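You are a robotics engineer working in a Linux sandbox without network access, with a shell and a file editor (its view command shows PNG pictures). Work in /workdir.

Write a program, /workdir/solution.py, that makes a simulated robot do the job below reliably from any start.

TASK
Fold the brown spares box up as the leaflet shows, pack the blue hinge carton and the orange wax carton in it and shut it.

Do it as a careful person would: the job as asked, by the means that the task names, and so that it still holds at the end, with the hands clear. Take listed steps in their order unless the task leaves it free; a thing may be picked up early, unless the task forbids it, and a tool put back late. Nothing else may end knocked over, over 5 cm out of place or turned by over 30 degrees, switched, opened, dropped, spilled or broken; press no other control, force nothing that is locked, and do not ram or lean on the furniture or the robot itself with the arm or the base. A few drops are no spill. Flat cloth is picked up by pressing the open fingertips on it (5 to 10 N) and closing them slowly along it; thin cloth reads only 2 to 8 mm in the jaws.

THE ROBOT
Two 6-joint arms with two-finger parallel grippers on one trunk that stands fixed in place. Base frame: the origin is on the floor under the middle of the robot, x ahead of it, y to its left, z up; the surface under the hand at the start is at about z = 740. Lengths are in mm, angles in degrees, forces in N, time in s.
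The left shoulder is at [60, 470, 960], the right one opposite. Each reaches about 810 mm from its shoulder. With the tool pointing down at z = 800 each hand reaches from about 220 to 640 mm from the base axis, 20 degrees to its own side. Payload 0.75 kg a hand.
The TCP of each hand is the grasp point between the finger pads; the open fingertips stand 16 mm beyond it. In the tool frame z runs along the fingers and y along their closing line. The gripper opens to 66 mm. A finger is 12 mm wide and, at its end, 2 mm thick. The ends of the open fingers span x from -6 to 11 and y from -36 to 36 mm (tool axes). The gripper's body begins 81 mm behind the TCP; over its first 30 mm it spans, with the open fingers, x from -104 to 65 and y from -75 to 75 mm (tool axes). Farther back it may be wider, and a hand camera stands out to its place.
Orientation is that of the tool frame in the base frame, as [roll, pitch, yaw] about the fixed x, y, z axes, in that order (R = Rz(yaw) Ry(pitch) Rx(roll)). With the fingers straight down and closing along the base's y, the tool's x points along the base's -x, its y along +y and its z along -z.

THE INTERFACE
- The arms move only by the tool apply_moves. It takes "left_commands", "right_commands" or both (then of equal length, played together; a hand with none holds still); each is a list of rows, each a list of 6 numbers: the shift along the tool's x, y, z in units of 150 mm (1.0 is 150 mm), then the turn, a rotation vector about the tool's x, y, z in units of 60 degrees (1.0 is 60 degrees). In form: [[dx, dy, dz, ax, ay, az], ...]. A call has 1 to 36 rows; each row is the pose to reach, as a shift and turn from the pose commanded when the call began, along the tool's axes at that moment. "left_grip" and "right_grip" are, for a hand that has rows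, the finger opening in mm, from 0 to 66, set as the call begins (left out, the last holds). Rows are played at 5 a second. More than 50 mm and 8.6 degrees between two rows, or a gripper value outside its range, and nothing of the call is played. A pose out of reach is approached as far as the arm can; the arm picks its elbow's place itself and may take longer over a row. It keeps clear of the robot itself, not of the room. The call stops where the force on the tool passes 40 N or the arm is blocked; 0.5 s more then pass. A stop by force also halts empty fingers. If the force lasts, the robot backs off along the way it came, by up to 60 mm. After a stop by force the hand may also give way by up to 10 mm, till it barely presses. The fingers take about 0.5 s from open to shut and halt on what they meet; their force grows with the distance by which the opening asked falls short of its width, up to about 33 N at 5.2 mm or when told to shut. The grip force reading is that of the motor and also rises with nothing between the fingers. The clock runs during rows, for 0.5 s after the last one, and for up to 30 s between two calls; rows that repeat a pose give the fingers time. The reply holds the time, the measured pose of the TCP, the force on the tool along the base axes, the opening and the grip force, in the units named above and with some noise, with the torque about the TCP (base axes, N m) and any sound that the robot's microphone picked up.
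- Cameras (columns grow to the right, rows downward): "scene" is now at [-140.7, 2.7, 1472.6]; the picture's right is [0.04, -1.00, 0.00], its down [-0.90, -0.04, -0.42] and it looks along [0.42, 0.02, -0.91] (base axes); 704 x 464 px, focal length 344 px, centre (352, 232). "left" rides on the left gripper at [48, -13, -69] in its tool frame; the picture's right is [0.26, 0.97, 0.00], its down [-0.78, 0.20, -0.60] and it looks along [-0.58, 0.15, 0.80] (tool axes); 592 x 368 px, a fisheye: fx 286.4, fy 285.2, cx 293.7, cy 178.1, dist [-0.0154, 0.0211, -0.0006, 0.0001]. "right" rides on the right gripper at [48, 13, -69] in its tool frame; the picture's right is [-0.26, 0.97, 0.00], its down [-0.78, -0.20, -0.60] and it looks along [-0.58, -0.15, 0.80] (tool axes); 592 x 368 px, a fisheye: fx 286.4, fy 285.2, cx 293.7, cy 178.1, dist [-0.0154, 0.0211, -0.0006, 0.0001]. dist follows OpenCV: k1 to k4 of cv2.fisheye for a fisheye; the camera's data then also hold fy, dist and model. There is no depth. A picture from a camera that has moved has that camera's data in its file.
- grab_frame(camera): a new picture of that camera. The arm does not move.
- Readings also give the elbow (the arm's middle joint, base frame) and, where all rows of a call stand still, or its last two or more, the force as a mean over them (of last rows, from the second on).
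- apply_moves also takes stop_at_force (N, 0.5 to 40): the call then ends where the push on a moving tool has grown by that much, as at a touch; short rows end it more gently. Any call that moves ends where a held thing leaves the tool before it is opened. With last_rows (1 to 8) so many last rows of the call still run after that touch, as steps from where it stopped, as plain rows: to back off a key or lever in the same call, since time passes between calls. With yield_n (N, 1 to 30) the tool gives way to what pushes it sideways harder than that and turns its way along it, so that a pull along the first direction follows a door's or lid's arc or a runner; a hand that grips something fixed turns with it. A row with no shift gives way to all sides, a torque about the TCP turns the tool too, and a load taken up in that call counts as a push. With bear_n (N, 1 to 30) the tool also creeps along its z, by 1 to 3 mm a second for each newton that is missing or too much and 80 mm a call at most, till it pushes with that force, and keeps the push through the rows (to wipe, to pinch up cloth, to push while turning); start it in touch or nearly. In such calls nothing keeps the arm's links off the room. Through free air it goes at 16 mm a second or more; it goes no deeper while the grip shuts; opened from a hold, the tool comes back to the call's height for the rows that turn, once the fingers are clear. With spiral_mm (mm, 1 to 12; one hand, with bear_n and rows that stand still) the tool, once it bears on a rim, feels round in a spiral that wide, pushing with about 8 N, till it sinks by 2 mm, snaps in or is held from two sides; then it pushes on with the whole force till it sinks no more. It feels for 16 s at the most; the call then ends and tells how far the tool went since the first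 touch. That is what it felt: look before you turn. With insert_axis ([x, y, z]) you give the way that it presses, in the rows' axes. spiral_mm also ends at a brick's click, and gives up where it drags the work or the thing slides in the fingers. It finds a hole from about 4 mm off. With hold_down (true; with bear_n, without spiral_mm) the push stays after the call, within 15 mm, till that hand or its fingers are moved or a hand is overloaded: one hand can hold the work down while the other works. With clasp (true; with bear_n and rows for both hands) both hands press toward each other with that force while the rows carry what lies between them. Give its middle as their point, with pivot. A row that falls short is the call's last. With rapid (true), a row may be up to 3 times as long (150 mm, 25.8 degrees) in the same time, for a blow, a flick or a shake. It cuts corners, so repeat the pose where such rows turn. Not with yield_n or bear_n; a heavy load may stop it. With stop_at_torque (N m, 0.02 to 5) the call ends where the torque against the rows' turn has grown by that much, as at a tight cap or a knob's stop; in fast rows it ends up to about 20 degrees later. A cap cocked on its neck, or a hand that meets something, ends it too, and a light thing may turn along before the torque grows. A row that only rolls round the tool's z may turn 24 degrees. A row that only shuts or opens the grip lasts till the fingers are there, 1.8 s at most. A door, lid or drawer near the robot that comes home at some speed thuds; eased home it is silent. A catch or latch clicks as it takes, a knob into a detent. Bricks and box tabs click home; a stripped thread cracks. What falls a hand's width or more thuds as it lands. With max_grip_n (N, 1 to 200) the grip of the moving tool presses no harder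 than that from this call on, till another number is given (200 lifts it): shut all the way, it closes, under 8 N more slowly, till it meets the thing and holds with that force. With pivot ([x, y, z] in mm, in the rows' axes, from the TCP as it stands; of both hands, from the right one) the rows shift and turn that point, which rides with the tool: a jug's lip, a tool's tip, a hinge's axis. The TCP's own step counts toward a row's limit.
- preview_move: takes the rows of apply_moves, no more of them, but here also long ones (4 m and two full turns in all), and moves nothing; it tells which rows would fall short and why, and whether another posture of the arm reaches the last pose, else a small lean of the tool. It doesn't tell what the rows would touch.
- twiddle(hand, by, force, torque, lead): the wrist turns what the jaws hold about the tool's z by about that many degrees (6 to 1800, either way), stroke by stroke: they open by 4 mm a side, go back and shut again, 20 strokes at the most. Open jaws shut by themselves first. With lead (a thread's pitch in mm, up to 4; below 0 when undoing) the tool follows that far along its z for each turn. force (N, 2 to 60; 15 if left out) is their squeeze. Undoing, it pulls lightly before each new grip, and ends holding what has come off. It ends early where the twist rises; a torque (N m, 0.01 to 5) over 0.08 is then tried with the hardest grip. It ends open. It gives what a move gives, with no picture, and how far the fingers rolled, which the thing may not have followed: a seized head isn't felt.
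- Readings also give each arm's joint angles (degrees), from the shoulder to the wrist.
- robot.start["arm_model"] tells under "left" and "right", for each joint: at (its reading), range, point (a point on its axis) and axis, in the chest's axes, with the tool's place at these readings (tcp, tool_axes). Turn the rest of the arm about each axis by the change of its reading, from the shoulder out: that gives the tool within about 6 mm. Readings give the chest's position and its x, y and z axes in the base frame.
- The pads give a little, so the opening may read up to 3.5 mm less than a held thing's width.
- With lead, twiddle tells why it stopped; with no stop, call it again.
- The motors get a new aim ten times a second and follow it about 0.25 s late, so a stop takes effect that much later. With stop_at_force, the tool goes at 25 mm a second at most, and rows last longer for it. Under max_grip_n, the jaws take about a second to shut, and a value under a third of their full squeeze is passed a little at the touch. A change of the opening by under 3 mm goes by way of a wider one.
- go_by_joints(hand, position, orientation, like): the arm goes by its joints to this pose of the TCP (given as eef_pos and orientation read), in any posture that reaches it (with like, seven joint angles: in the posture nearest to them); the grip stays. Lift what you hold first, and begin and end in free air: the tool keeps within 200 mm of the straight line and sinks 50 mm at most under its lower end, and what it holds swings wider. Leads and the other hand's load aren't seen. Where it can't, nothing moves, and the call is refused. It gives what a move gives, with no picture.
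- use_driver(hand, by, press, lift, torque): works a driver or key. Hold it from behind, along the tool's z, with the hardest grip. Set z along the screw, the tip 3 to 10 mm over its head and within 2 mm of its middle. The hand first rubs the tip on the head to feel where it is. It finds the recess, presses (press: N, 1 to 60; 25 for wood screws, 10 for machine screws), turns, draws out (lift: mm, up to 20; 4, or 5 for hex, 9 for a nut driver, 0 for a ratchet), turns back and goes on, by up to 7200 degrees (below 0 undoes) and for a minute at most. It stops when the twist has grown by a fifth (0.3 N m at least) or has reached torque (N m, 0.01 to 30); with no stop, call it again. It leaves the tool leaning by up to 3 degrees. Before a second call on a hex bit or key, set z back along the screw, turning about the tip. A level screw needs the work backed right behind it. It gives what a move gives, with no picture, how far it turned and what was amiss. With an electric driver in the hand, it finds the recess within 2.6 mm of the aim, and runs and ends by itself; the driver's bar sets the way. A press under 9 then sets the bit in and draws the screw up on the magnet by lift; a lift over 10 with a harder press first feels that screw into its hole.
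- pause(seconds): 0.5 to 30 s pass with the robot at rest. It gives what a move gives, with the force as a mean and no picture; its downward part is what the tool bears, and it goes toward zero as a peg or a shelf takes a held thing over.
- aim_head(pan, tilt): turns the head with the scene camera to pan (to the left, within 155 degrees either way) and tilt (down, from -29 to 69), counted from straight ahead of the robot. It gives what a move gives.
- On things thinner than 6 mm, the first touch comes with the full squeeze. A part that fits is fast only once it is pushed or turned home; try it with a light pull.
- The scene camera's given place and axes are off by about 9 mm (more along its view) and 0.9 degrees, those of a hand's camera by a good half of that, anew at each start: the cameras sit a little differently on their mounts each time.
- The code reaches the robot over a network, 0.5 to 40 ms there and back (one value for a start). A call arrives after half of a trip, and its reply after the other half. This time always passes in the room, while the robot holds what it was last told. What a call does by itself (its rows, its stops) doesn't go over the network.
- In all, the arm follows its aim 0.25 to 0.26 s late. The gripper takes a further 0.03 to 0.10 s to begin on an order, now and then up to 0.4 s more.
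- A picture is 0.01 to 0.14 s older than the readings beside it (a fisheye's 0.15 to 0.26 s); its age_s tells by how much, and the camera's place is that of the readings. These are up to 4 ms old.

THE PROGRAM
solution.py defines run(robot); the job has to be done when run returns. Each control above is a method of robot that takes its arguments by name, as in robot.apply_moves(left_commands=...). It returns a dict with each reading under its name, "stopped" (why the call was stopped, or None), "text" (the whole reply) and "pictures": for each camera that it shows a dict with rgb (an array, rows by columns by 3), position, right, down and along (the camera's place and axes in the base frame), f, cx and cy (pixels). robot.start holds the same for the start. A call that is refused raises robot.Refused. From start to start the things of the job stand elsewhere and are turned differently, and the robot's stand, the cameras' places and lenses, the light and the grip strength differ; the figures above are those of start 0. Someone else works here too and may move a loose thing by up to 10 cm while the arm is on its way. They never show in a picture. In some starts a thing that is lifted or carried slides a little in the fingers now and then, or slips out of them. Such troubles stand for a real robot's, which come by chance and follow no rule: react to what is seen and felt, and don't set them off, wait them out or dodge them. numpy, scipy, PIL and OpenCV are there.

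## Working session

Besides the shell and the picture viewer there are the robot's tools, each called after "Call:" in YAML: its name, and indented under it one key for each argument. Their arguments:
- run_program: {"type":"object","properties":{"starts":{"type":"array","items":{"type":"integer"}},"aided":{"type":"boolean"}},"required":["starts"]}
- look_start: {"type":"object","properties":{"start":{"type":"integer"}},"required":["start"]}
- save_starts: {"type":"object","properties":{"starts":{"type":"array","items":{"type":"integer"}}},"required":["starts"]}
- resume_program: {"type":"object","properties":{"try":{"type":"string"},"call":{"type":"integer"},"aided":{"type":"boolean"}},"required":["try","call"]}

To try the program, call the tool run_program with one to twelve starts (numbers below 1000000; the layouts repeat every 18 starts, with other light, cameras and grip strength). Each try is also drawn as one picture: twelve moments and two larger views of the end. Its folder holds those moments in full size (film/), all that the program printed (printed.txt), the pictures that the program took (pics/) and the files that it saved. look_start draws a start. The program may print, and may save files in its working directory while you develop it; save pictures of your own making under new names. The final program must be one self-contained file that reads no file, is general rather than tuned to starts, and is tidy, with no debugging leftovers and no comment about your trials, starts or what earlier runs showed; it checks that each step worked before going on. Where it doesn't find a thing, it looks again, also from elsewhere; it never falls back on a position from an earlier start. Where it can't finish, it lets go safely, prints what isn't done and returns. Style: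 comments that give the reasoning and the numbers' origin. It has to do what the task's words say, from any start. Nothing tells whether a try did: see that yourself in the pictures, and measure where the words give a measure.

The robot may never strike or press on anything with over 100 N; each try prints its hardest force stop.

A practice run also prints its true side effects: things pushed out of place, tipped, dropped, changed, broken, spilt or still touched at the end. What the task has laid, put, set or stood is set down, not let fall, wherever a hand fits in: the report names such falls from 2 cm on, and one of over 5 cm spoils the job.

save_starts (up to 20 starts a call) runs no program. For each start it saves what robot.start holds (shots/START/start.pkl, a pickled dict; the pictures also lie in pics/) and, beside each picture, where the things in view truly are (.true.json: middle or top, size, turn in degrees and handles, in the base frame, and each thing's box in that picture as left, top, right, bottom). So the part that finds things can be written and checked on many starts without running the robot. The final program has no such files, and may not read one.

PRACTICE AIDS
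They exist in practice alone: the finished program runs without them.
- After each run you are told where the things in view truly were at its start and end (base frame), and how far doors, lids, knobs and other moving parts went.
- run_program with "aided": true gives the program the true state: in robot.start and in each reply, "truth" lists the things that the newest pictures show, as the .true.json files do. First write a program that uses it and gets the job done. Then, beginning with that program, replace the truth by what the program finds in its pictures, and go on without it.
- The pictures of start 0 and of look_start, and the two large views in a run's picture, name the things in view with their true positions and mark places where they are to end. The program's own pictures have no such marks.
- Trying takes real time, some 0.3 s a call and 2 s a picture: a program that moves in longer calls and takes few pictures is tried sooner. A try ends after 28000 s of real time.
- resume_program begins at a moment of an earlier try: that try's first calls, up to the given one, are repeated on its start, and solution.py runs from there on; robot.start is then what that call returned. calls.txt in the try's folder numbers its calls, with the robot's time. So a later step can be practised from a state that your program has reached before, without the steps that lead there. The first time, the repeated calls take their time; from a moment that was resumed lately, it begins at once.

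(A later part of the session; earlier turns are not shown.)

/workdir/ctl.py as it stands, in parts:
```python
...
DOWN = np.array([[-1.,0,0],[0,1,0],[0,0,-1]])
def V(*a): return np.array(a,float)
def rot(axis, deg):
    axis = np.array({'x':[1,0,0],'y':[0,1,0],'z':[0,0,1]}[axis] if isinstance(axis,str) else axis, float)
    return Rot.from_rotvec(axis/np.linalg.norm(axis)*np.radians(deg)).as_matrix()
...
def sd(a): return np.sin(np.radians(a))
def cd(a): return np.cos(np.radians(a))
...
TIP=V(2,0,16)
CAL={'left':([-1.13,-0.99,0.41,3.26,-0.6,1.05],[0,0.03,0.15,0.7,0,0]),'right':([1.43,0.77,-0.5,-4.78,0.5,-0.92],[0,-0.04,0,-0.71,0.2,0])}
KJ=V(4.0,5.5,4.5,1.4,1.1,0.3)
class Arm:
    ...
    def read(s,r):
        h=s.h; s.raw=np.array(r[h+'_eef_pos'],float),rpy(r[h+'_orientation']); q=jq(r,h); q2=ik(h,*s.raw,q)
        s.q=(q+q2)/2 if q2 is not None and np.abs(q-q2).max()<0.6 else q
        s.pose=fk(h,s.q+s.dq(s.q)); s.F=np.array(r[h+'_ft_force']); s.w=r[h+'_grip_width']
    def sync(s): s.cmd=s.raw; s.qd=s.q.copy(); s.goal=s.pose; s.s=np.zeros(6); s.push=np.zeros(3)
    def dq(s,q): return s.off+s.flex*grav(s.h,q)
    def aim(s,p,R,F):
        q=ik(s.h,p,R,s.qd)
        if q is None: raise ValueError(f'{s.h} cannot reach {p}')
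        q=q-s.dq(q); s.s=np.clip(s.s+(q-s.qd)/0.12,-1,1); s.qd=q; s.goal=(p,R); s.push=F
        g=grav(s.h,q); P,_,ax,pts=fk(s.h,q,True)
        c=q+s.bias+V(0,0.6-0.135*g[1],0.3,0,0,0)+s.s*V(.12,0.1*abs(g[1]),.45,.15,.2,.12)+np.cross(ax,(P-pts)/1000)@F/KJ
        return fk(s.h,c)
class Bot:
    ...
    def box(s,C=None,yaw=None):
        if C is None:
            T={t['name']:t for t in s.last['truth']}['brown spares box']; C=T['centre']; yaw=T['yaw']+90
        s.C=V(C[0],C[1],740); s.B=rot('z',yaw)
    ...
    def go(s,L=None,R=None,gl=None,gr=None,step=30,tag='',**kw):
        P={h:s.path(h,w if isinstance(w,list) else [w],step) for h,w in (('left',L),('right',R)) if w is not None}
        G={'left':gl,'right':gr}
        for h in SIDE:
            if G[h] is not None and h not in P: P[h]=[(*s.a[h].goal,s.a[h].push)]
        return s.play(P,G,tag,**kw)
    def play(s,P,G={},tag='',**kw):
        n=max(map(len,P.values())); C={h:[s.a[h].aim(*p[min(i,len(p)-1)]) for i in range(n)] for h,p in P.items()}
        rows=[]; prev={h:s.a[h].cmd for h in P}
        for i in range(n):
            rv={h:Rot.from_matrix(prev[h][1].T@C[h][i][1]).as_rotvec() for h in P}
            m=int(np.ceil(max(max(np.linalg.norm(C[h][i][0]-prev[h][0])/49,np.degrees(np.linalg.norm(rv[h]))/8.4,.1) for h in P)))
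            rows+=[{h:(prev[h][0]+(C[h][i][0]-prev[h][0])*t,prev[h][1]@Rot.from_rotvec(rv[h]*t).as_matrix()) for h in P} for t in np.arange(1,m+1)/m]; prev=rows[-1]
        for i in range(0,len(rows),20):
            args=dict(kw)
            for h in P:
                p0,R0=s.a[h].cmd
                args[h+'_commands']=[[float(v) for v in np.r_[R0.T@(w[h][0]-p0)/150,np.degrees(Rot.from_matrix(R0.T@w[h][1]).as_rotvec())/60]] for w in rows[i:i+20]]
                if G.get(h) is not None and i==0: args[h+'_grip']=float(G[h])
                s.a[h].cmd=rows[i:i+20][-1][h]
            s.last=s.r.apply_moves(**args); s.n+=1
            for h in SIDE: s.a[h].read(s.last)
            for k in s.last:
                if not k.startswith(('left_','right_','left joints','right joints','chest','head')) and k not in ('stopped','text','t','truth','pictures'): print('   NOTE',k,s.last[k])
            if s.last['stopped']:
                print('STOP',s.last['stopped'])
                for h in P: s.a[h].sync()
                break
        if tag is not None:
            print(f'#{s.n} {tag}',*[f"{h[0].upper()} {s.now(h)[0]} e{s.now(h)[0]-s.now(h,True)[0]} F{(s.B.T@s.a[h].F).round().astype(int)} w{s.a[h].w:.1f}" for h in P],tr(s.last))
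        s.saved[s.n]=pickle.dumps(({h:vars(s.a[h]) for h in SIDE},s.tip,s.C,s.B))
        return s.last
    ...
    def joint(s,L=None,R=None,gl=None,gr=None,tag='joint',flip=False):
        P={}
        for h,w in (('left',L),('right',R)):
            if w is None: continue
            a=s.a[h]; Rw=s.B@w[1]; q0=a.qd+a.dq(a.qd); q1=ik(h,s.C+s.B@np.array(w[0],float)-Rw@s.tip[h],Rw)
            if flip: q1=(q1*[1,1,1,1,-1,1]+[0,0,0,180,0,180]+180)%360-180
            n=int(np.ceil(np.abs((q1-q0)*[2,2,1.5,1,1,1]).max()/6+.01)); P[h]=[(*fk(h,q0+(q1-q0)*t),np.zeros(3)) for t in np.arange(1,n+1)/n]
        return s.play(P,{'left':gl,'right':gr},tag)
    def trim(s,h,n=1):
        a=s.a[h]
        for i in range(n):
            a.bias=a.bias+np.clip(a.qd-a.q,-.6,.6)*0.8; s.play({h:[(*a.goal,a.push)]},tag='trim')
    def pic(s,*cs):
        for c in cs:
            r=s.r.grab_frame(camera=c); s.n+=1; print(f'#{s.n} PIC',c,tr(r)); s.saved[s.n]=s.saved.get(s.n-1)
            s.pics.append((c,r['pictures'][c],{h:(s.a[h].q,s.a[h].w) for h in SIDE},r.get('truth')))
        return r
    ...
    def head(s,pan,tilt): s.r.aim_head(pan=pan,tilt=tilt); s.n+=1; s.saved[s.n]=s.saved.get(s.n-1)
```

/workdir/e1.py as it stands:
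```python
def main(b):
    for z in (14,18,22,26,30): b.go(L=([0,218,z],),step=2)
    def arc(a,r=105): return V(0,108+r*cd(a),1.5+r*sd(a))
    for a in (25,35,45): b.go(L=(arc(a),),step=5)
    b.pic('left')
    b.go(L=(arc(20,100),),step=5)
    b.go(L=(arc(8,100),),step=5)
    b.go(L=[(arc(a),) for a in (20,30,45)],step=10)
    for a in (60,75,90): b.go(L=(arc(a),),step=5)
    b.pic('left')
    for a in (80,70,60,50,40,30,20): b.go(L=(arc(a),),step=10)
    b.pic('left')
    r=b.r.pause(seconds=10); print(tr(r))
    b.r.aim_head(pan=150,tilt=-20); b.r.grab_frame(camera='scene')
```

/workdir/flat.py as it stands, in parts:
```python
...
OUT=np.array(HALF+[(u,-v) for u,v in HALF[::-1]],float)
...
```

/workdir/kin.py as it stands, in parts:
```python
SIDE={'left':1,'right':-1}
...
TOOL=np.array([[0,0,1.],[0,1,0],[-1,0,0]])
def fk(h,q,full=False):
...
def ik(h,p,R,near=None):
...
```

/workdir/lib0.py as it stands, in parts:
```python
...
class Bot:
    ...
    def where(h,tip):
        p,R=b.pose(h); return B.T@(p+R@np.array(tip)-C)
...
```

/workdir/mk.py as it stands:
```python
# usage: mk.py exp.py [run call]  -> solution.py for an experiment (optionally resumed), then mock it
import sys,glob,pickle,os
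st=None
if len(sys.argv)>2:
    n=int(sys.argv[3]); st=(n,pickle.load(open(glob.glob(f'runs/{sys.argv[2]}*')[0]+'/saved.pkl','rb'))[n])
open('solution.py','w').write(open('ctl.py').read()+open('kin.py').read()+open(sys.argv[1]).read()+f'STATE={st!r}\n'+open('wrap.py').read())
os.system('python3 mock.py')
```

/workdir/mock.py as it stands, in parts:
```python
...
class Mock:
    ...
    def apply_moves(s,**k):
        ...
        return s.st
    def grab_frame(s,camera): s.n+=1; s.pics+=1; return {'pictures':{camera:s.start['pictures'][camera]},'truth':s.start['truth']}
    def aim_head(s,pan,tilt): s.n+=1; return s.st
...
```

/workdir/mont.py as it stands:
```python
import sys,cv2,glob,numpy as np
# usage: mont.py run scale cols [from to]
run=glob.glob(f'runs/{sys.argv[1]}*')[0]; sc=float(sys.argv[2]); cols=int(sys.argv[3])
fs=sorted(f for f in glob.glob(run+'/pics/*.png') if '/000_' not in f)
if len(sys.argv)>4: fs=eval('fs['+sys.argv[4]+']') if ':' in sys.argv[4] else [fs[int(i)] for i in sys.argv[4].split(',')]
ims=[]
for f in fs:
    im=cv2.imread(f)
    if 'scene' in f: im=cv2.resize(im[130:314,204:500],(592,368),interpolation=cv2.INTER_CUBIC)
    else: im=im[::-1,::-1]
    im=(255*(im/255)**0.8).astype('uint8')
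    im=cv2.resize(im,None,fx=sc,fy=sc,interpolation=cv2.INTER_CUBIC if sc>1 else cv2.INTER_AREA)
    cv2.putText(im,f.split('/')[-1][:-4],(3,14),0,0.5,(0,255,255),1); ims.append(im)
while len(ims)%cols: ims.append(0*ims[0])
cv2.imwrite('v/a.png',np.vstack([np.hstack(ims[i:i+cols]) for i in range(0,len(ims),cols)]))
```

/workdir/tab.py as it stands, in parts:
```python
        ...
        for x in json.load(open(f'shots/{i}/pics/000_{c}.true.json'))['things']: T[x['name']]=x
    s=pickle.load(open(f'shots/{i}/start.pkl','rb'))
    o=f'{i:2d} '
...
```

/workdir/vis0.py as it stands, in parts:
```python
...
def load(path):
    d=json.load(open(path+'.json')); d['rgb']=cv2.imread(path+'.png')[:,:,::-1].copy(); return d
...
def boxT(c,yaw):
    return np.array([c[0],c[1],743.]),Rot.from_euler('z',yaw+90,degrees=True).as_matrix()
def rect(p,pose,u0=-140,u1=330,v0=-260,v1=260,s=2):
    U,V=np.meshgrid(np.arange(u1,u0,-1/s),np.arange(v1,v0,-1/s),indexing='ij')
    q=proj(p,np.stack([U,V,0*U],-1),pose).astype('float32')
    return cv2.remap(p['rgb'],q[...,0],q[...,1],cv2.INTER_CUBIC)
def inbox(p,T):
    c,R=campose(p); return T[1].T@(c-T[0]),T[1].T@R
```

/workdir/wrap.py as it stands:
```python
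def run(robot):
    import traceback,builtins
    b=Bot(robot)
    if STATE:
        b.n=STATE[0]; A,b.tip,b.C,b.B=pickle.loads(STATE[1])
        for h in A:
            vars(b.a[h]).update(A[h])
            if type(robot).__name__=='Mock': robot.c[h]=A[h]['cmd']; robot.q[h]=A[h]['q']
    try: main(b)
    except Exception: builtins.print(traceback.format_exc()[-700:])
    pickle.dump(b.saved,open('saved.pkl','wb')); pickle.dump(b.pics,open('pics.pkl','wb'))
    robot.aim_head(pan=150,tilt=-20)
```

Call:
resume_program:
  try: "009_start3"
  call: 30
  aided: true

```text
start 3: the program ran to its end; ended at 71 s after 28 calls; force stops 0; side effects: spares box is still touched; picture: runs/010_start3/film.png
truly, at the start (base frame, mm): brown spares box middle [304.0, 30.0, 741.0], turned -93.0 degrees; blue hinge carton middle [433.0, 365.0, 749.0], turned 136.0 degrees; brown spares box inside top [308.0, 30.0, 743.0], turned -93.0 degrees; orange wax carton middle [458.0, -264.0, 749.0], turned 51.0 degrees; brown spares box left wall top middle [314.0, 205.0, 741.0], turned to 0.0 degrees (shut 90.0, open 0.0); brown spares box left outer wall middle [312.0, 170.0, 741.0], turned to 0.0 degrees (shut 90.0, open 0.0); brown spares box left back ear middle [408.0, 159.0, 741.0], turned to 0.0 degrees (shut 90.0, open 0.0); brown spares box left inner wall middle [316.0, 239.0, 741.0], turned to 0.0 degrees (shut 90.0, open 0.0); brown spares box right outer wall middle [296.0, -110.0, 741.0], turned to 0.0 degrees (shut 90.0, open 0.0); brown spares box right back ear middle [392.0, -110.0, 741.0], turned to 0.0 degrees (shut 90.0, open 0.0); brown spares box right wall top middle [294.0, -144.0, 741.0], turned to 0.0 degrees (shut 90.0, open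 0.0); brown spares box right inner wall middle [292.0, -179.0, 741.0], turned to 0.0 degrees (shut 90.0, open 0.0); brown spares box right front ear middle [199.0, -99.0, 741.0], turned to -0.0 degrees (shut 90.0, open 0.0); brown spares box left front ear middle [215.0, 170.0, 741.0], turned to -0.0 degrees (shut 90.0, open 0.0); brown spares box left lid wing middle [507.0, 139.0, 741.0], turned to 0.0 degrees (shut 90.0, open 0.0); brown spares box back wall middle [402.0, 24.0, 741.0], turned to -0.0 degrees (shut 90.0, open 0.0)
truly, at the end (base frame, mm): brown spares box middle [305.0, 28.0, 741.0], turned -94.0 degrees; blue hinge carton middle [433.0, 365.0, 749.0], turned 136.0 degrees; brown spares box inside top [309.0, 28.0, 743.0], turned -94.0 degrees; orange wax carton middle [458.0, -264.0, 749.0], turned 51.0 degrees; brown spares box left inner wall middle [319.0, 235.0, 751.0], turned to 17.1 degrees (shut 90.0, open 0.0); brown spares box left wall top middle [316.0, 203.0, 742.0], turned to -0.0 degrees (shut 90.0, open 0.0); brown spares box left outer wall middle [314.0, 168.0, 741.0], turned to 0.0 degrees (shut 90.0, open 0.0); brown spares box right outer wall middle [296.0, -112.0, 742.0], turned to 0.1 degrees (shut 90.0, open 0.0); brown spares box front wall middle [207.0, 35.0, 742.0], turned to 0.1 degrees (shut 90.0, open 0.0); brown spares box back wall middle [403.0, 22.0, 741.0], turned to 0.0 degrees (shut 90.0, open 0.0); brown spares box right wall top middle [293.0, -146.0, 742.0], turned to -0.0 degrees (shut 90.0, open 0.0); brown spares box right front ear middle [199.0, -100.0, 742.0], turned to 0.0 degrees (shut 90.0, open 0.0); brown spares box right back ear middle [392.0, -113.0, 742.0], turned to 0.0 degrees (shut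 90.0, open 0.0); brown spares box left front ear middle [217.0, 169.0, 742.0], turned to -0.0 degrees (shut 90.0, open 0.0); brown spares box left back ear middle [410.0, 156.0, 742.0], turned to 0.0 degrees (shut 90.0, open 0.0); brown spares box right inner wall middle [291.0, -181.0, 742.0], turned to -0.0 degrees (shut 90.0, open 0.0)
truly, parts that move: brown spares box left wall top turns from 90 (shut) to 0 (open) degrees: 0 at the start, 0 to 13.9 on the way, -0 at the end; brown spares box left outer wall turns from 90 (shut) to 0 (open) degrees: 0 at the start, -0.1 to 3.5 on the way, 0 at the end; brown spares box left back ear turns from 90 (shut) to 0 (open) degrees: 0 at the start, 0 to 0 on the way, 0 at the end; brown spares box left inner wall turns from 90 (shut) to 0 (open) degrees: 0 at the start, 0 to 48.4 on the way, 17.1 at the end; brown spares box right outer wall turns from 90 (shut) to 0 (open) degrees: 0 at the start, 0 to 0.1 on the way, 0.1 at the end; brown spares box right back ear turns from 90 (shut) to 0 (open) degrees: 0 at the start, 0 to 0 on the way, 0 at the end; brown spares box right wall top turns from 90 (shut) to 0 (open) degrees: 0 at the start, 0 to 0 on the way, -0 at the end; brown spares box right inner wall turns from 90 (shut) to 0 (open) degrees: 0 at the start, 0 to 0 on the way, -0 at the end
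```

```bash
cd /workdir; cat runs/010*/log.txt | cut -c1-170; python3 mont.py 010 1 3 0:3
```

```text
#31  L [  8.5 236.8  12.6] e[ 8.5 18.8 -1.4] F[ 6 15 -9] w66.0 box 305,28,741 y-4 t0 liw=5 lwt=4 
#32  L [  8.3 235.9  16. ] e[ 8.3 17.9 -2. ] F[ 6 13 -9] w66.0 box 305,28,741 y-4 t0 liw=6 lwt=6 
#33  L [  8.3 234.7  20.3] e[ 8.3 16.7 -1.7] F[ 5 11 -8] w66.0 box 305,28,741 y-4 t0 liw=8 lwt=8 
#34  L [  8.5 233.1  25.8] e[ 8.5 15.1 -0.2] F[ 6 10 -7] w66.0 box 305,28,741 y-4 t0 liw=11 lwt=10 
#35  L [  8.2 231.2  30.5] e[ 8.2 13.2  0.5] F[ 8  6 -8] w66.0 box 305,28,741 y-4 t0 liw=12 lwt=13 
#36  L [  7.5 216.3  49.8] e[ 7.5 13.1  4. ] F[-3 12  2] w65.8 box 305,28,741 y-4 t0 liw=36 lwt=13 
#37  L [  6.6 201.8  63.8] e[6.6 7.8 2.1] F[ 0  4 -6] w66.0 box 305,28,741 y-4 t0 liw=48 low=4 lwt=14 
#38  L [  0.1 184.3  75.7] e[ 0.1  2.  -0.1] F[-1  2 -8] w66.0 box 305,28,741 y-4 t0 liw=21 
#39 PIC left box 305,28,741 y-4 t0 liw=21 
#40  L [ -2.9 201.5  38. ] e[-2.9 -0.4  2.3] F[ 2 -3  4] w66.0 box 305,28,741 y-4 t0 liw=21 
#41  L [  0.8 206.7  19. ] e[ 0.8 -0.3  3.6] F[-6  1  6] w66.0 box 305,28,741 y-4 t0 liw=17 
#42  L [  0.1 184.3  78.1] e[0.1 2.1 2.4] F[ 0  2 -8] w66.0 box 305,28,741 y-4 t0 liw=17 
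#43  L [  1.1 163.7  92.3] e[ 1.1  3.2 -0.2] F[ 0  2 -7] w66.0 box 305,28,741 y-4 t0 liw=17 
#44  L [  1.1 138.7 103.3] e[1.1 3.5 0.4] F[ 0  1 -7] w66.0 box 305,28,741 y-4 t0 liw=17 
#45  L [  1.2 112.4 107.3] e[1.2 4.4 0.8] F[-7  5  3] w66.0 box 305,28,741 y-4 t0 liw=17 
#46 PIC left box 305,28,741 y-4 t0 liw=17 
#47  L [ -0.8 129.  104.2] e[-0.8  2.8 -0.7] F[ 8 -5 -7] w66.0 box 305,28,741 y-4 t0 liw=17 
#48  L [ -1.8 147.3 100.3] e[-1.8  3.4  0.1] F[ 8 -6 -8] w66.0 box 305,28,741 y-4 t0 liw=17 
#49  L [ -1.1 162.9  94.2] e[-1.1  2.4  1.7] F[ 1 -3  4] w66.0 box 305,28,741 y-4 t0 liw=17 
#50  L [ -1.8 177.9  82.4] e[-1.8  2.4  0.5] F[ 2 -2  3] w66.0 box 305,28,741 y-4 t0 liw=17 
#51  L [ -2.2 190.6  70.6] e[-2.2  2.1  1.6] F[ 1 -1  4] w66.0 box 305,28,741 y-4 t0 liw=17 
#52  L [ -2.9 199.8  55.5] e[-2.9  0.9  1.5] F[ 2 -1  5] w66.0 box 305,28,741 y-4 t0 liw=17 
#53  L [ -4.3 206.8  38.4] e[-4.3  0.1  1. ] F[-2  0  4] w66.0 box 305,28,741 y-4 t0 liw=17 
#54 PIC left box 305,28,741 y-4 t0 liw=17 
box 305,28,741 y-4 t0 liw=17 
```

View /workdir/v/a.png

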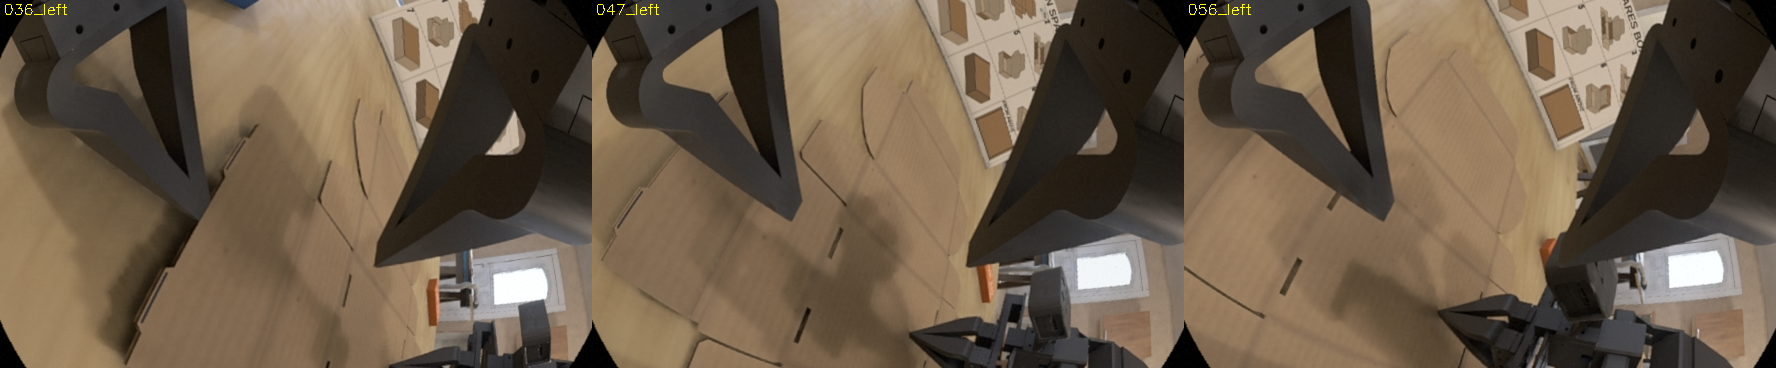

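```bash
cd /workdir; cat > t.py <<'E'
from flat import *
ims=[]
for i in range(18):
    s=pickle.load(open(f'shots/{i}/start.pkl','rb')); p=s['pictures']['scene']
    S=0.28; r=rect(p,inbox(p,boxT([0,0],-90)),150,950,-560,560,S)[:,:,::-1].copy()
    px=lambda a:np.int32([[(560-y)*S,(950-x)*S] for x,y in a])
    cv2.polylines(r,[px(OUT+[390,0])],True,(0,255,0)); cv2.putText(r,str(i),(3,14),0,.5,(0,255,255)); ims.append(r)
cv2.imwrite('v/a.png',np.vstack([np.hstack(ims[k:k+6]) for k in (0,6,12)]))
E
python3 t.py
```

```text
(no output)
```

View /workdir/v/a.png

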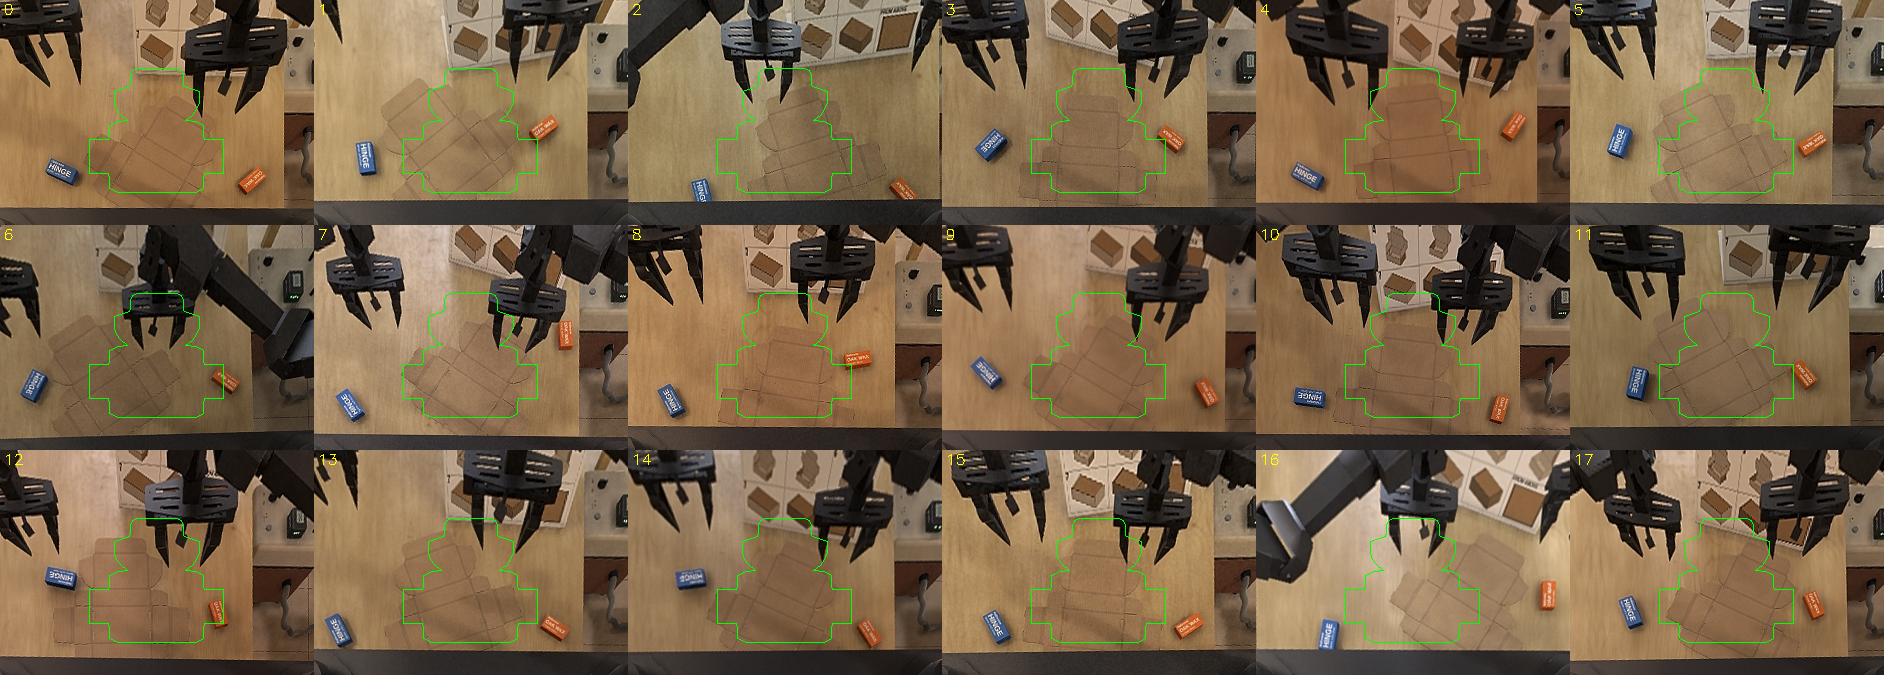

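```bash
cd /workdir; cat > model.py <<'E'
def _rect(u0,u1,v0,v1): return [(u0,v0),(u1,v0),(u1,v1),(u0,v1)]
def _sym(p): return p+[(u,-v) for u,v in p[::-1]]
PAN={'base':(None,(0,0),(1,0),_rect(-66.5,66.5,-108.3,108.3)),
 'fw':('base',(-66.5,0),(-1,0),_rect(-129,-66.5,-105,105)),
 'bw':('base',(66.5,0),(1,0),_rect(66.5,129.8,-105,105)),
 'l':('bw',(129.8,0),(1,0),_rect(129.8,259,-97.6,97.6)),
 'tf':('l',(259,0),(1,0),_sym([(259,94),(292,94),(308,87),(315,70)]))}
for _k,_s in (('l',1),('r',-1)):
    _m=lambda p,f=1:[(u*f,v*_s) for u,v in p]
    _ear=[(69,105),(70,164),(74,168),(111,168),(123.5,143),(126.5,105)]
    PAN[_k+'fe']=('fw',(0,105*_s),(0,_s),_m(_ear,-1)); PAN[_k+'be']=('bw',(0,105*_s),(0,_s),_m(_ear))
    PAN[_k+'ow']=('base',(0,108.3*_s),(0,_s),_m(_rect(-66.5,66.5,108.3,171.3)))
    PAN[_k+'wt']=(_k+'ow',(0,171.3*_s),(0,_s),_m(_rect(-63,63,171.3,178.1)))
    PAN[_k+'iw']=(_k+'wt',(0,178.1*_s),(0,_s),_m([(-63,178.1),(63,178.1),(60,239.7),(-60,239.7)]))
    PAN[_k+'lw']=('l',(0,97.6*_s),(0,_s),_m([(130,97.6),(134,112),(147,127),(168,142),(190,152),(233,152),(251,97.6)]))
def place(ang):
    T={}
    for n,(par,h,d,poly) in PAN.items():
        if par is None: T[n]=(np.eye(3),np.zeros(3)); continue
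        R=rot([d[1],-d[0],0],ang.get(n,0)); c=V(*h,1.5); R0,t0=T[par]; T[n]=(R0@R,R0@(c-R@c)+t0)
    return T
def on(ang,n,u,v,w=0): R,t=place(ang)[n]; return R@V(u,v,1.5+w)+t
def _boxpts(x,y,z,d=8):
    g=[np.linspace(a,b,int(abs(b-a)/d)+2) for a,b in (x,y,z)]; P=np.stack(np.meshgrid(*g),-1).reshape(-1,3)
    return P[np.isin(P[:,0],x)|np.isin(P[:,1],y)|np.isin(P[:,2],z)]
def hand(w,h):
    o={}
    for s,n in ((1,'f+'),(-1,'f-')):
        P=[]
        for d in list(np.arange(0,75,2.))+[80,88,96]:
            xs=np.linspace(-3.3-d*.335,7.5+d*.305,9) if d<76 else np.linspace(-19,21,9)
            P+=[(x,s*(w/2+y),16-d) for x in xs for y in np.linspace(min(d*.11,10),min(1.8+d*.44,28),4)]
        o[n]=np.array(P)
    o['rail']=_boxpts((-30,30),(-76,76),(-112,-80)); o['cam']=_boxpts((30,72),(-13*SIDE[h]-12,-13*SIDE[h]+12),(-101,-69))
    o['d405']=np.r_[_boxpts((-118,-59),(-21,21),(-150,-99)),_boxpts((-60,22),(-25,25),(-145,-112))]
    o['wrist']=_boxpts((-25,25),(-35,35),(-230,-140))
    return o
def pdist(P,T,poly):
    Q=(P-T[1])@T[0]-[0,0,1.5]; A=np.array(poly,float); B=np.roll(A,-1,0); D=B-A; E=Q[:,None,:2]-A
    t=np.clip((E*D).sum(-1)/(D*D).sum(-1),0,1); d=np.linalg.norm(E-t[...,None]*D,axis=-1).min(1)
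    c=D[:,0]*E[...,1]-D[:,1]*E[...,0]; d[(c>0).all(1)|(c<0).all(1)]=0
    return np.hypot(d,Q[:,2])-1.5
def clear(ang,hands,cx=None,lim=8):
    """hands: {h:(tip point,R,tip,w)} in box frame; lists what is nearer than lim"""
    from scipy.spatial import cKDTree
    T=place(ang); o=[]; W={}
    for h,(p,R,tip,w) in hands.items():
        W[h]={n:(P-tip)@R.T+p for n,P in hand(w,h).items()}
        for n,P in W[h].items():
            far=np.linalg.norm(P-p,axis=1)>14
            for k in PAN:
                d=pdist(P[far],T[k],PAN[k][3]); i=d.argmin()
                if d[i]<(1.5 if n[0]=='f' else lim): o.append(f'{h[0]}.{n}-{k} {d[i]:.0f}'+(f'@{np.linalg.norm(P[far][i]-p):.0f}' if n[0]=='f' else ''))
            if P[far,2].min()<(0 if n[0]=='f' else lim): o.append(f'{h[0]}.{n}-table {P[:,2].min():.0f}')
            if cx:
                d=np.hypot(np.maximum(P[:,0]+cx-165,0),np.maximum(P[:,2]-95,0)).min()
                if d<25: o.append(f'{h[0]}.{n}-chest {d:.0f}')
    if len(W)==2:
        d=min((cKDTree(A).query(B)[0].min(),a,b) for a,A in W['left'].items() for b,B in W['right'].items())
        if d[0]<35: o.append(f'HANDS {d[0]:.0f} {d[1]} {d[2]}')
    return o
def aim(az,el,roll=0):
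    """tool pointing along azimuth az (0=+u, 90=+v), el below the horizontal; roll 0 = camera mount on top"""
    return rot('z',az)@rot('y',el)@TOOL@rot('z',roll)
E
cat > plan.py <<'E'
import os; os.makedirs('/tmp/mock',exist_ok=True); os.chdir('/tmp/mock')
for f in ('ctl','kin','model'): exec(open(f'/workdir/{f}.py').read())
print=builtins.print
def chk(tag,ang,hands,C=(310,0)):
    o=''
    for h,(p,R,tip,w) in hands.items():
        q=ik(h,V(*C,740)+p-R@tip,R); o+=f' {h[0]}{None if q is None else q.round().astype(int).tolist()}'
    print(tag,o,*clear(ang,hands,C[0]),sep=' | ')
E
sed -i "s/open('kin.py').read()+/open('kin.py').read()+open('model.py').read()+/" mk.py
cat > t.py <<'E'
from plan import *
LOW=V(2,35,16)
print(aim(-90,32,-90).round(2))
H=(V(210,-40,3),aim(45,55),TIP,0)
for el in (32,45,60): chk('crank',{}, dict(right=H,left=(V(210,153,0),aim(-90,el,-90),LOW,66)))
H=(V(15,-85,3),aim(60,35),TIP,0)
for a in (0,30,60,90,110,125,135):
    ang=dict(bw=a,l=0,llw=10); chk(a,ang,dict(right=H,left=(on(ang,'llw',210,135),rot('y',-a)@aim(-90,10,-90),TIP,3)))
E
python3 t.py
```

```text
[[-1.   0.   0. ]
 [-0.   0.5 -0.8]
 [-0.  -0.8 -0.5]]
crank |  r[43, 51, 77, 5, 17, -6] l[18, 52, 83, 77, 56, -36]
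crank |  r[43, 51, 77, 5, 17, -6] l[22, 50, 80, 60, 49, -19]
crank |  r[43, 51, 77, 5, 17, -6] l[27, 50, 73, 36, 48, 5]
0 |  r[53, 37, 131, 171, 43, -178] l[15, 66, 77, 96, 73, -53] | r.f+-base -1@15 | r.f--base -1@15 | r.f--row 1@23 | r.cam-rfe 8 | r.cam-row -0 | r.cam-rwt -0 | r.cam-riw -1 | r.cam-table -6 | l.f+-llw 1@15 | l.f+-table -11 | l.f--llw 1@14 | l.rail-table -50 | l.d405-table 6 | l.wrist-table 1
30 |  r[53, 37, 131, 171, 43, -178] l[16, 51, 95, 103, 71, -87] | r.f+-base -1@15 | r.f--base -1@15 | r.f--row 1@23 | r.cam-rfe 8 | r.cam-row -0 | r.cam-rwt -0 | r.cam-riw -1 | r.cam-table -6 | l.f+-llw 1@14 | l.f--llw 1@14
60 |  r[53, 37, 131, 171, 43, -178] l[19, 39, 114, 113, 73, -125] | r.f+-base -1@15 | r.f--base -1@15 | r.f--row 1@23 | r.cam-rfe 8 | r.cam-row -0 | r.cam-rwt -0 | r.cam-riw -1 | r.cam-table -6 | l.f+-llw 1@15 | l.f--llw 1@14
90 |  r[53, 37, 131, 171, 43, -178] l[24, 34, 130, 123, 81, -167] | r.f+-base -1@15 | r.f--base -1@15 | r.f--row 1@23 | r.cam-rfe 8 | r.cam-row -0 | r.cam-rwt -0 | r.cam-riw -1 | r.cam-table -6 | l.f+-llw 1@15 | l.f--llw 1@15
110 |  r[53, 37, 131, 171, 43, -178] l[29, 37, 137, 128, 90, 164] | r.f+-base -1@15 | r.f--base -1@15 | r.f--row 1@23 | r.cam-rfe 8 | r.cam-row -0 | r.cam-rwt -0 | r.cam-riw -1 | r.cam-table -6 | r.d405-rlw -1 | l.f+-llw 1@14 | l.f--llw 1@14
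125 |  r[53, 37, 131, 171, 43, -178] l[32, 44, 140, 130, 98, 143] | r.f+-base -1@15 | r.f--base -1@15 | r.f--row 1@23 | r.rail-rlw 5 | r.cam-rfe 8 | r.cam-row -0 | r.cam-rwt -0 | r.cam-riw -1 | r.cam-table -6 | r.d405-rlw -1 | l.f+-llw 1@15 | l.f--llw 1@15
135 |  r[53, 37, 131, 171, 43, -178] l[34, 49, 140, 130, 103, 129] | r.f+-base -1@15 | r.f--base -1@15 | r.f--row 1@23 | r.f--rlw -1@76 | r.rail-rlw -1 | r.cam-rfe 8 | r.cam-row -0 | r.cam-rwt -0 | r.cam-riw -1 | r.cam-table -6 | r.d405-rlw -1 | l.f+-llw 1@14 | l.f--llw 1@15 | l.rail-chest 14
```

```bash
cd /workdir; cat > t.py <<'E'
from plan import *
np.set_printoptions(precision=2)
S=pickle.load(open('/workdir/runs/009_start3/saved.pkl','rb'))
for h,ns in (('left',[5,9,10,11,13,15,17,19,21,23,25,27,29]),('right',[4,6,7,8,23])):
  for n in ns:
    a=pickle.loads(S[n])[0][h]; q=a['q']; qc=ik(h,*a['cmd'],q); P,_,ax,pts=fk(h,q,True)
    print(h,n,'lag',qc-q,'tau',-np.cross(ax,(P-pts)/1000)@a['F'],'s',a['s'].round(0))
E
python3 t.py
```

```text
left 5 lag [-0.74 -0.32  0.32 -0.87 -0.37 -0.02] tau [-0.5  -0.63 -0.6   0.24  0.07 -0.  ] s [ 1.  1. -1.  1. -1. -1.]
left 9 lag [-0.58  0.32  0.01 -0.54 -0.32 -0.08] tau [-0.15  1.13 -0.53  0.18 -0.95 -0.  ] s [ 1.  1. -1.  1. -1. -1.]
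left 10 lag [-0.59  0.48 -0.11 -0.45 -0.34 -0.32] tau [-0.68  0.81 -1.66  0.64 -1.23  0.  ] s [ 1.  1. -1.  1. -1. -1.]
left 11 lag [-0.5   0.59 -0.01 -0.34 -0.41 -0.57] tau [-0.61  1.74 -2.19  0.85 -1.96  0.  ] s [ 1.  1. -1.  1. -1. -1.]
left 13 lag [-0.39  0.84 -0.1  -0.23 -0.63 -1.03] tau [-0.88  2.16 -3.45  1.37 -2.68 -0.  ] s [ 1.  1. -1.  1. -1. -1.]
left 15 lag [ 0.92  0.3  -0.01  0.74 -0.81 -1.54] tau [ 1.16  2.05 -3.19  1.44 -1.76  0.  ] s [ 1.  0. -1.  1. -1.  1.]
left 17 lag [ 1.39  0.4   0.12  0.54 -0.7  -1.12] tau [ 2.47  1.85 -1.34  0.7  -0.63  0.  ] s [ 1.  0. -1.  1. -1.  1.]
left 19 lag [ 1.2   0.63  0.12  0.22 -0.48 -0.72] tau [ 1.73  1.06 -1.31  0.63 -0.36  0.  ] s [ 1.  1. -1.  1. -1.  1.]
left 21 lag [ 2.3   0.71 -0.02  0.87 -0.67 -1.1 ] tau [ 3.37  2.91 -2.26  1.07 -1.15  0.  ] s [ 1.  1. -1.  1. -1.  1.]
left 23 lag [ 3.42  0.82 -0.2   1.21 -0.73 -1.36] tau [ 4.3   3.01 -3.17  1.46 -1.07 -0.  ] s [ 1.  1. -1.  1. -1.  1.]
left 25 lag [ 3.14 -0.57  0.39  0.49 -0.08 -0.52] tau [ 5.16 -1.    0.6  -0.07  2.69  0.  ] s [ 1. -1.  0. -1. -1.  1.]
left 27 lag [ 2.82 -0.68  0.51 -0.19  0.5   0.36] tau [ 4.44 -2.49  0.84 -0.19  3.42  0.  ] s [ 1. -1.  1. -1. -1.  1.]
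left 29 lag [ 2.73 -0.61  0.38 -0.36  0.6   0.59] tau [ 4.   -2.45  0.48 -0.04  3.15  0.  ] s [ 1. -1.  1. -1. -1.  1.]
right 4 lag [ 0.15  0.06  0.96  0.09 -0.41  0.15] tau [0.16 2.5  1.32 0.01 0.23 0.  ] s [ 1.  1.  1. -0. -1.  1.]
right 6 lag [ 0.18 -0.15  0.75  0.15 -0.52  0.26] tau [ 0.1   1.41  1.92 -0.01  0.85 -0.  ] s [ 1.  1.  1. -0. -1.  1.]
right 7 lag [ 0.17  0.51  0.57  0.07 -0.82  0.36] tau [ 0.18  2.51  0.45  0.03 -0.3  -0.  ] s [ 1.  1.  1. -0. -1.  1.]
right 8 lag [ 0.17  1.43  1.17  0.03 -0.2   0.36] tau [ 0.28  6.05  2.32  0.01  0.05 -0.  ] s [ 1.  1.  1. -0. -1.  1.]
right 23 lag [ 0.26  1.37  1.2   0.16 -0.47  0.23] tau [0.43 7.77 3.51 0.03 0.37 0.  ] s [ 1.  1.  1. -0. -1.  1.]
```

```bash
cd /workdir; python3 - <<'E'
s=open('ctl.py').read()
s=s.replace("KJ=V(4.0,5.5,4.5,1.4,1.1,0.3)","KJ=V(1.3,4.2,4,0.95,1.0,0.25)")
s=s.replace("def aim(s,p,R,F):","def aim(s,p,R,F,tip):")
s=s.replace("P,_,ax,pts=fk(s.h,q,True)\n","P,Rq,ax,pts=fk(s.h,q,True); P=P+Rq@tip\n")
s=s.replace("aim(*p[min(i,len(p)-1)])","aim(*p[min(i,len(p)-1)],s.tip[h])")
s=s.replace("a.bias=a.bias+np.clip(a.qd-a.q,-.6,.6)*0.8;","e=a.qd-a.q; big=abs(e)>0.1; a.bias=a.bias+np.clip(e,-.4,.4)*(big&(e*a.s>0)); a.s=np.where(big,np.sign(e),a.s);")
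s=s.replace("    def trim(","""    def absolute(s,h,p,R):
        a=s.a[h]; s.last=s.r.go_by_joints(hand=h,position=[float(v) for v in p],orientation=[float(v) for v in Rot.from_matrix(R).as_euler('xyz',degrees=True)]); s.n+=1
        a.read(s.last); a.sync(); a.cmd=(np.array(p,float),R); print('abs',h,a.raw[0]-p,ik(h,*a.cmd,a.q)-a.q,s.last['stopped'],s.last['t'])
    def trim(""")
open('ctl.py','w').write(s)
s=open('mock.py').read()
s=s.replace("    def grab_frame","""    def go_by_joints(s,hand,position,orientation,like=None):
        s.c[hand]=np.array(position),Rot.from_euler('xyz',orientation,degrees=True).as_matrix(); s.q[hand]=ik(hand,*s.c[hand],None if like is None else np.delete(like,2))
        return s.apply_moves(**{hand+'_commands':[[0]*6]})
    def grab_frame""")
open('mock.py','w').write(s)
E
cat > e1.py <<'E'
def main(b):
    b.box([304,30],-3.3)
    b.head(0,55)
    b.absolute('left',V(400,280,950),DOWN); b.absolute('right',V(400,-200,950),DOWN)
    b.tip['left']=V(2,35,16)
    b.joint(R=([205,-40,60],aim(45,58)),L=([210,162,70],aim(-90,40,-90)))
    b.go(R=([205,-40,14],),L=([210,160,10],),step=15)
    b.go(R=[([205,-40,3],),(None,None,[0,0,-14])],step=4)
    b.go(L=([210,159,1],),step=3)
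    b.go(L=[([210,152,1],),(None,None,[0,-8,0])],step=2)
    def edge(a,f=8): return (on({'llw':a},'llw',210,152,-.5),None,[0,-f*cd(a),-f*sd(a)+2])
    for a in (5,15,30,45,55): b.go(L=edge(a),step=3)
    b.go(L=[edge(a,5) for a in (45,35)]+[([210,165,30],)],step=6)
    b.go(L=[([210,160,7],aim(-90,30,-90)),([210,135,7],)],step=8)
    b.pic('left')
    b.go(R=([205,-40,60],))
    b.go(R=([0,-70,15],aim(60,48)))
    b.go(R=[([0,-70,3],),(None,None,[0,0,-16])],step=4)
    def fork(a,v,el,roll): return (on({'bw':a},'l',210,v,-3),rot('y',-roll)@aim(-90,el,-90))
    b.go(L=fork(12,125,25,10),step=8)
    b.go(L=fork(25,105,15,20),step=8)
    for a in (40,60): b.go(L=fork(a,100,10,a*.75),step=10)
    b.pic('left','scene')
    for a in (75,90): b.go(L=fork(a,100,10,a*.72),step=10)
    b.pic('left','scene','right')
E
python3 mk.py e1.py
cat > t.py <<'E'
from plan import *
LOW=V(2,35,16)
for H in [(V(0,-70,3),aim(60,48),TIP,66),(V(-25,-85,3),aim(60,45),TIP,66),(V(-25,-85,3),aim(75,42),TIP,66)]:
  for a in (90,110,120,130):
    ang=dict(bw=a,l=0,llw=20); chk(a,ang,dict(right=H,left=(on(ang,'l',210,100,-3),rot('y',-a*.72)@aim(-90,10,-90),LOW,66)))
E
python3 t.py
```

```text
MOCK call 18 right jump [ 54.  32. 108. -57.   2.  66.] [  56.   31.  113. -144.    5.  153.]
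mock ok 31 calls 6 pics 33 s
90 |  r[57, 32, 125, 174, 19, -177] l[33, 28, 131, 128, 72, -138] | r.f+-base -1@34 | r.f+-table -1 | r.f--base -1@34 | r.f--table -1 | l.f+-llw 0@15
110 |  r[57, 32, 125, 174, 19, -177] l[39, 31, 139, 138, 80, -162] | r.f+-base -1@34 | r.f+-table -1 | r.f--base -1@34 | r.f--rlw -1@97 | r.f--table -1 | r.rail-rlw -1 | r.d405-l -1 | r.d405-tf -1 | r.d405-rlw -1 | l.f+-llw -0@15
120 |  r[57, 32, 125, 174, 19, -177] l[43, 35, 142, 143, 86, -174] | r.f+-base -1@34 | r.f+-table -1 | r.f--base -1@34 | r.f--rbe -1@75 | r.f--rlw -1@91 | r.f--table -1 | r.rail-rlw -1 | r.d405-l -0 | r.d405-tf -1 | r.d405-rlw -1 | r.wrist-rlw 6 | l.f+-llw -1@15 | l.rail-chest 16
130 |  r[57, 32, 125, 174, 19, -177] l[47, 40, 143, 147, 93, 175] | r.f+-base -1@34 | r.f+-table -1 | r.f--base -1@34 | r.f--bw -1@61 | r.f--rbe -1@73 | r.f--rlw -1@75 | r.f--table -1 | r.rail-l 8 | r.rail-rlw -1 | r.d405-l -1 | r.d405-rlw -1 | r.wrist-rlw 1 | l.f+-llw -1@15 | l.f--chest 11 | l.rail-chest 0 | l.wrist-chest 11
90 |  r[60, 32, 132, 179, 28, -180] l[33, 28, 131, 128, 72, -138] | r.f+-base -1@34 | r.f+-fw 1@41 | r.f+-table -1 | r.f--base -1@34 | r.f--row -1@35 | r.f--table -1 | r.rail-chest 0 | r.wrist-chest 25 | l.f+-llw 0@15
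110 |  r[60, 32, 132, 179, 28, -180] l[39, 31, 139, 138, 80, -162] | r.f+-base -1@34 | r.f+-fw 1@41 | r.f+-table -1 | r.f--base -1@34 | r.f--row -1@35 | r.f--table -1 | r.rail-chest 0 | r.wrist-chest 25 | l.f+-llw -0@15
120 |  r[60, 32, 132, 179, 28, -180] l[43, 35, 142, 143, 86, -174] | r.f+-base -1@34 | r.f+-fw 1@41 | r.f+-table -1 | r.f--base -1@34 | r.f--row -1@35 | r.f--table -1 | r.rail-chest 0 | r.d405-l -0 | r.d405-tf -1 | r.d405-rlw 0 | r.wrist-chest 25 | l.f+-llw -1@15 | l.rail-chest 16
130 |  r[60, 32, 132, 179, 28, -180] l[47, 40, 143, 147, 93, 175] | r.f+-base -1@34 | r.f+-fw 1@41 | r.f+-table -1 | r.f--base -1@34 | r.f--row -1@35 | r.f--rlw -0@93 | r.f--table -1 | r.rail-rlw -1 | r.rail-chest 0 | r.d405-l -1 | r.d405-tf 3 | r.d405-rlw -1 | r.wrist-chest 25 | l.f+-llw -1@15 | l.f--chest 11 | l.rail-chest 0 | l.wrist-chest 11
90 |  r[52, 33, 131, 148, 34, -169] l[33, 28, 131, 128, 72, -138] | r.f+-base -1@35 | r.f+-fw 0@40 | r.f+-table -1 | r.f--base -1@35 | r.f--row 0@41 | r.f--table -1 | r.rail-chest 17 | r.cam-riw 5 | r.cam-table 8 | l.f+-llw 0@15
110 |  r[52, 33, 131, 148, 34, -169] l[39, 31, 139, 138, 80, -162] | r.f+-base -1@35 | r.f+-fw 0@40 | r.f+-table -1 | r.f--base -1@35 | r.f--row 0@41 | r.f--table -1 | r.rail-chest 17 | r.cam-riw 5 | r.cam-table 8 | l.f+-llw -0@15
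120 |  r[52, 33, 131, 148, 34, -169] l[43, 35, 142, 143, 86, -174] | r.f+-base -1@35 | r.f+-fw 0@40 | r.f+-table -1 | r.f--base -1@35 | r.f--row 0@41 | r.f--table -1 | r.rail-rlw 2 | r.rail-chest 17 | r.cam-riw 5 | r.cam-table 8 | r.d405-l -1 | r.d405-tf -0 | r.d405-rlw -1 | l.f+-llw -1@15 | l.rail-chest 16
130 |  r[52, 33, 131, 148, 34, -169] l[47, 40, 143, 147, 93, 175] | r.f+-base -1@35 | r.f+-fw 0@40 | r.f+-table -1 | r.f--base -1@35 | r.f--row 0@41 | r.f--rlw -1@84 | r.f--table -1 | r.rail-rlw -1 | r.rail-chest 17 | r.cam-riw 5 | r.cam-table 8 | r.d405-l 5 | r.d405-tf 8 | r.d405-rlw -1 | l.f+-llw -1@15 | l.f--chest 11 | l.rail-chest 0 | l.wrist-chest 11
```

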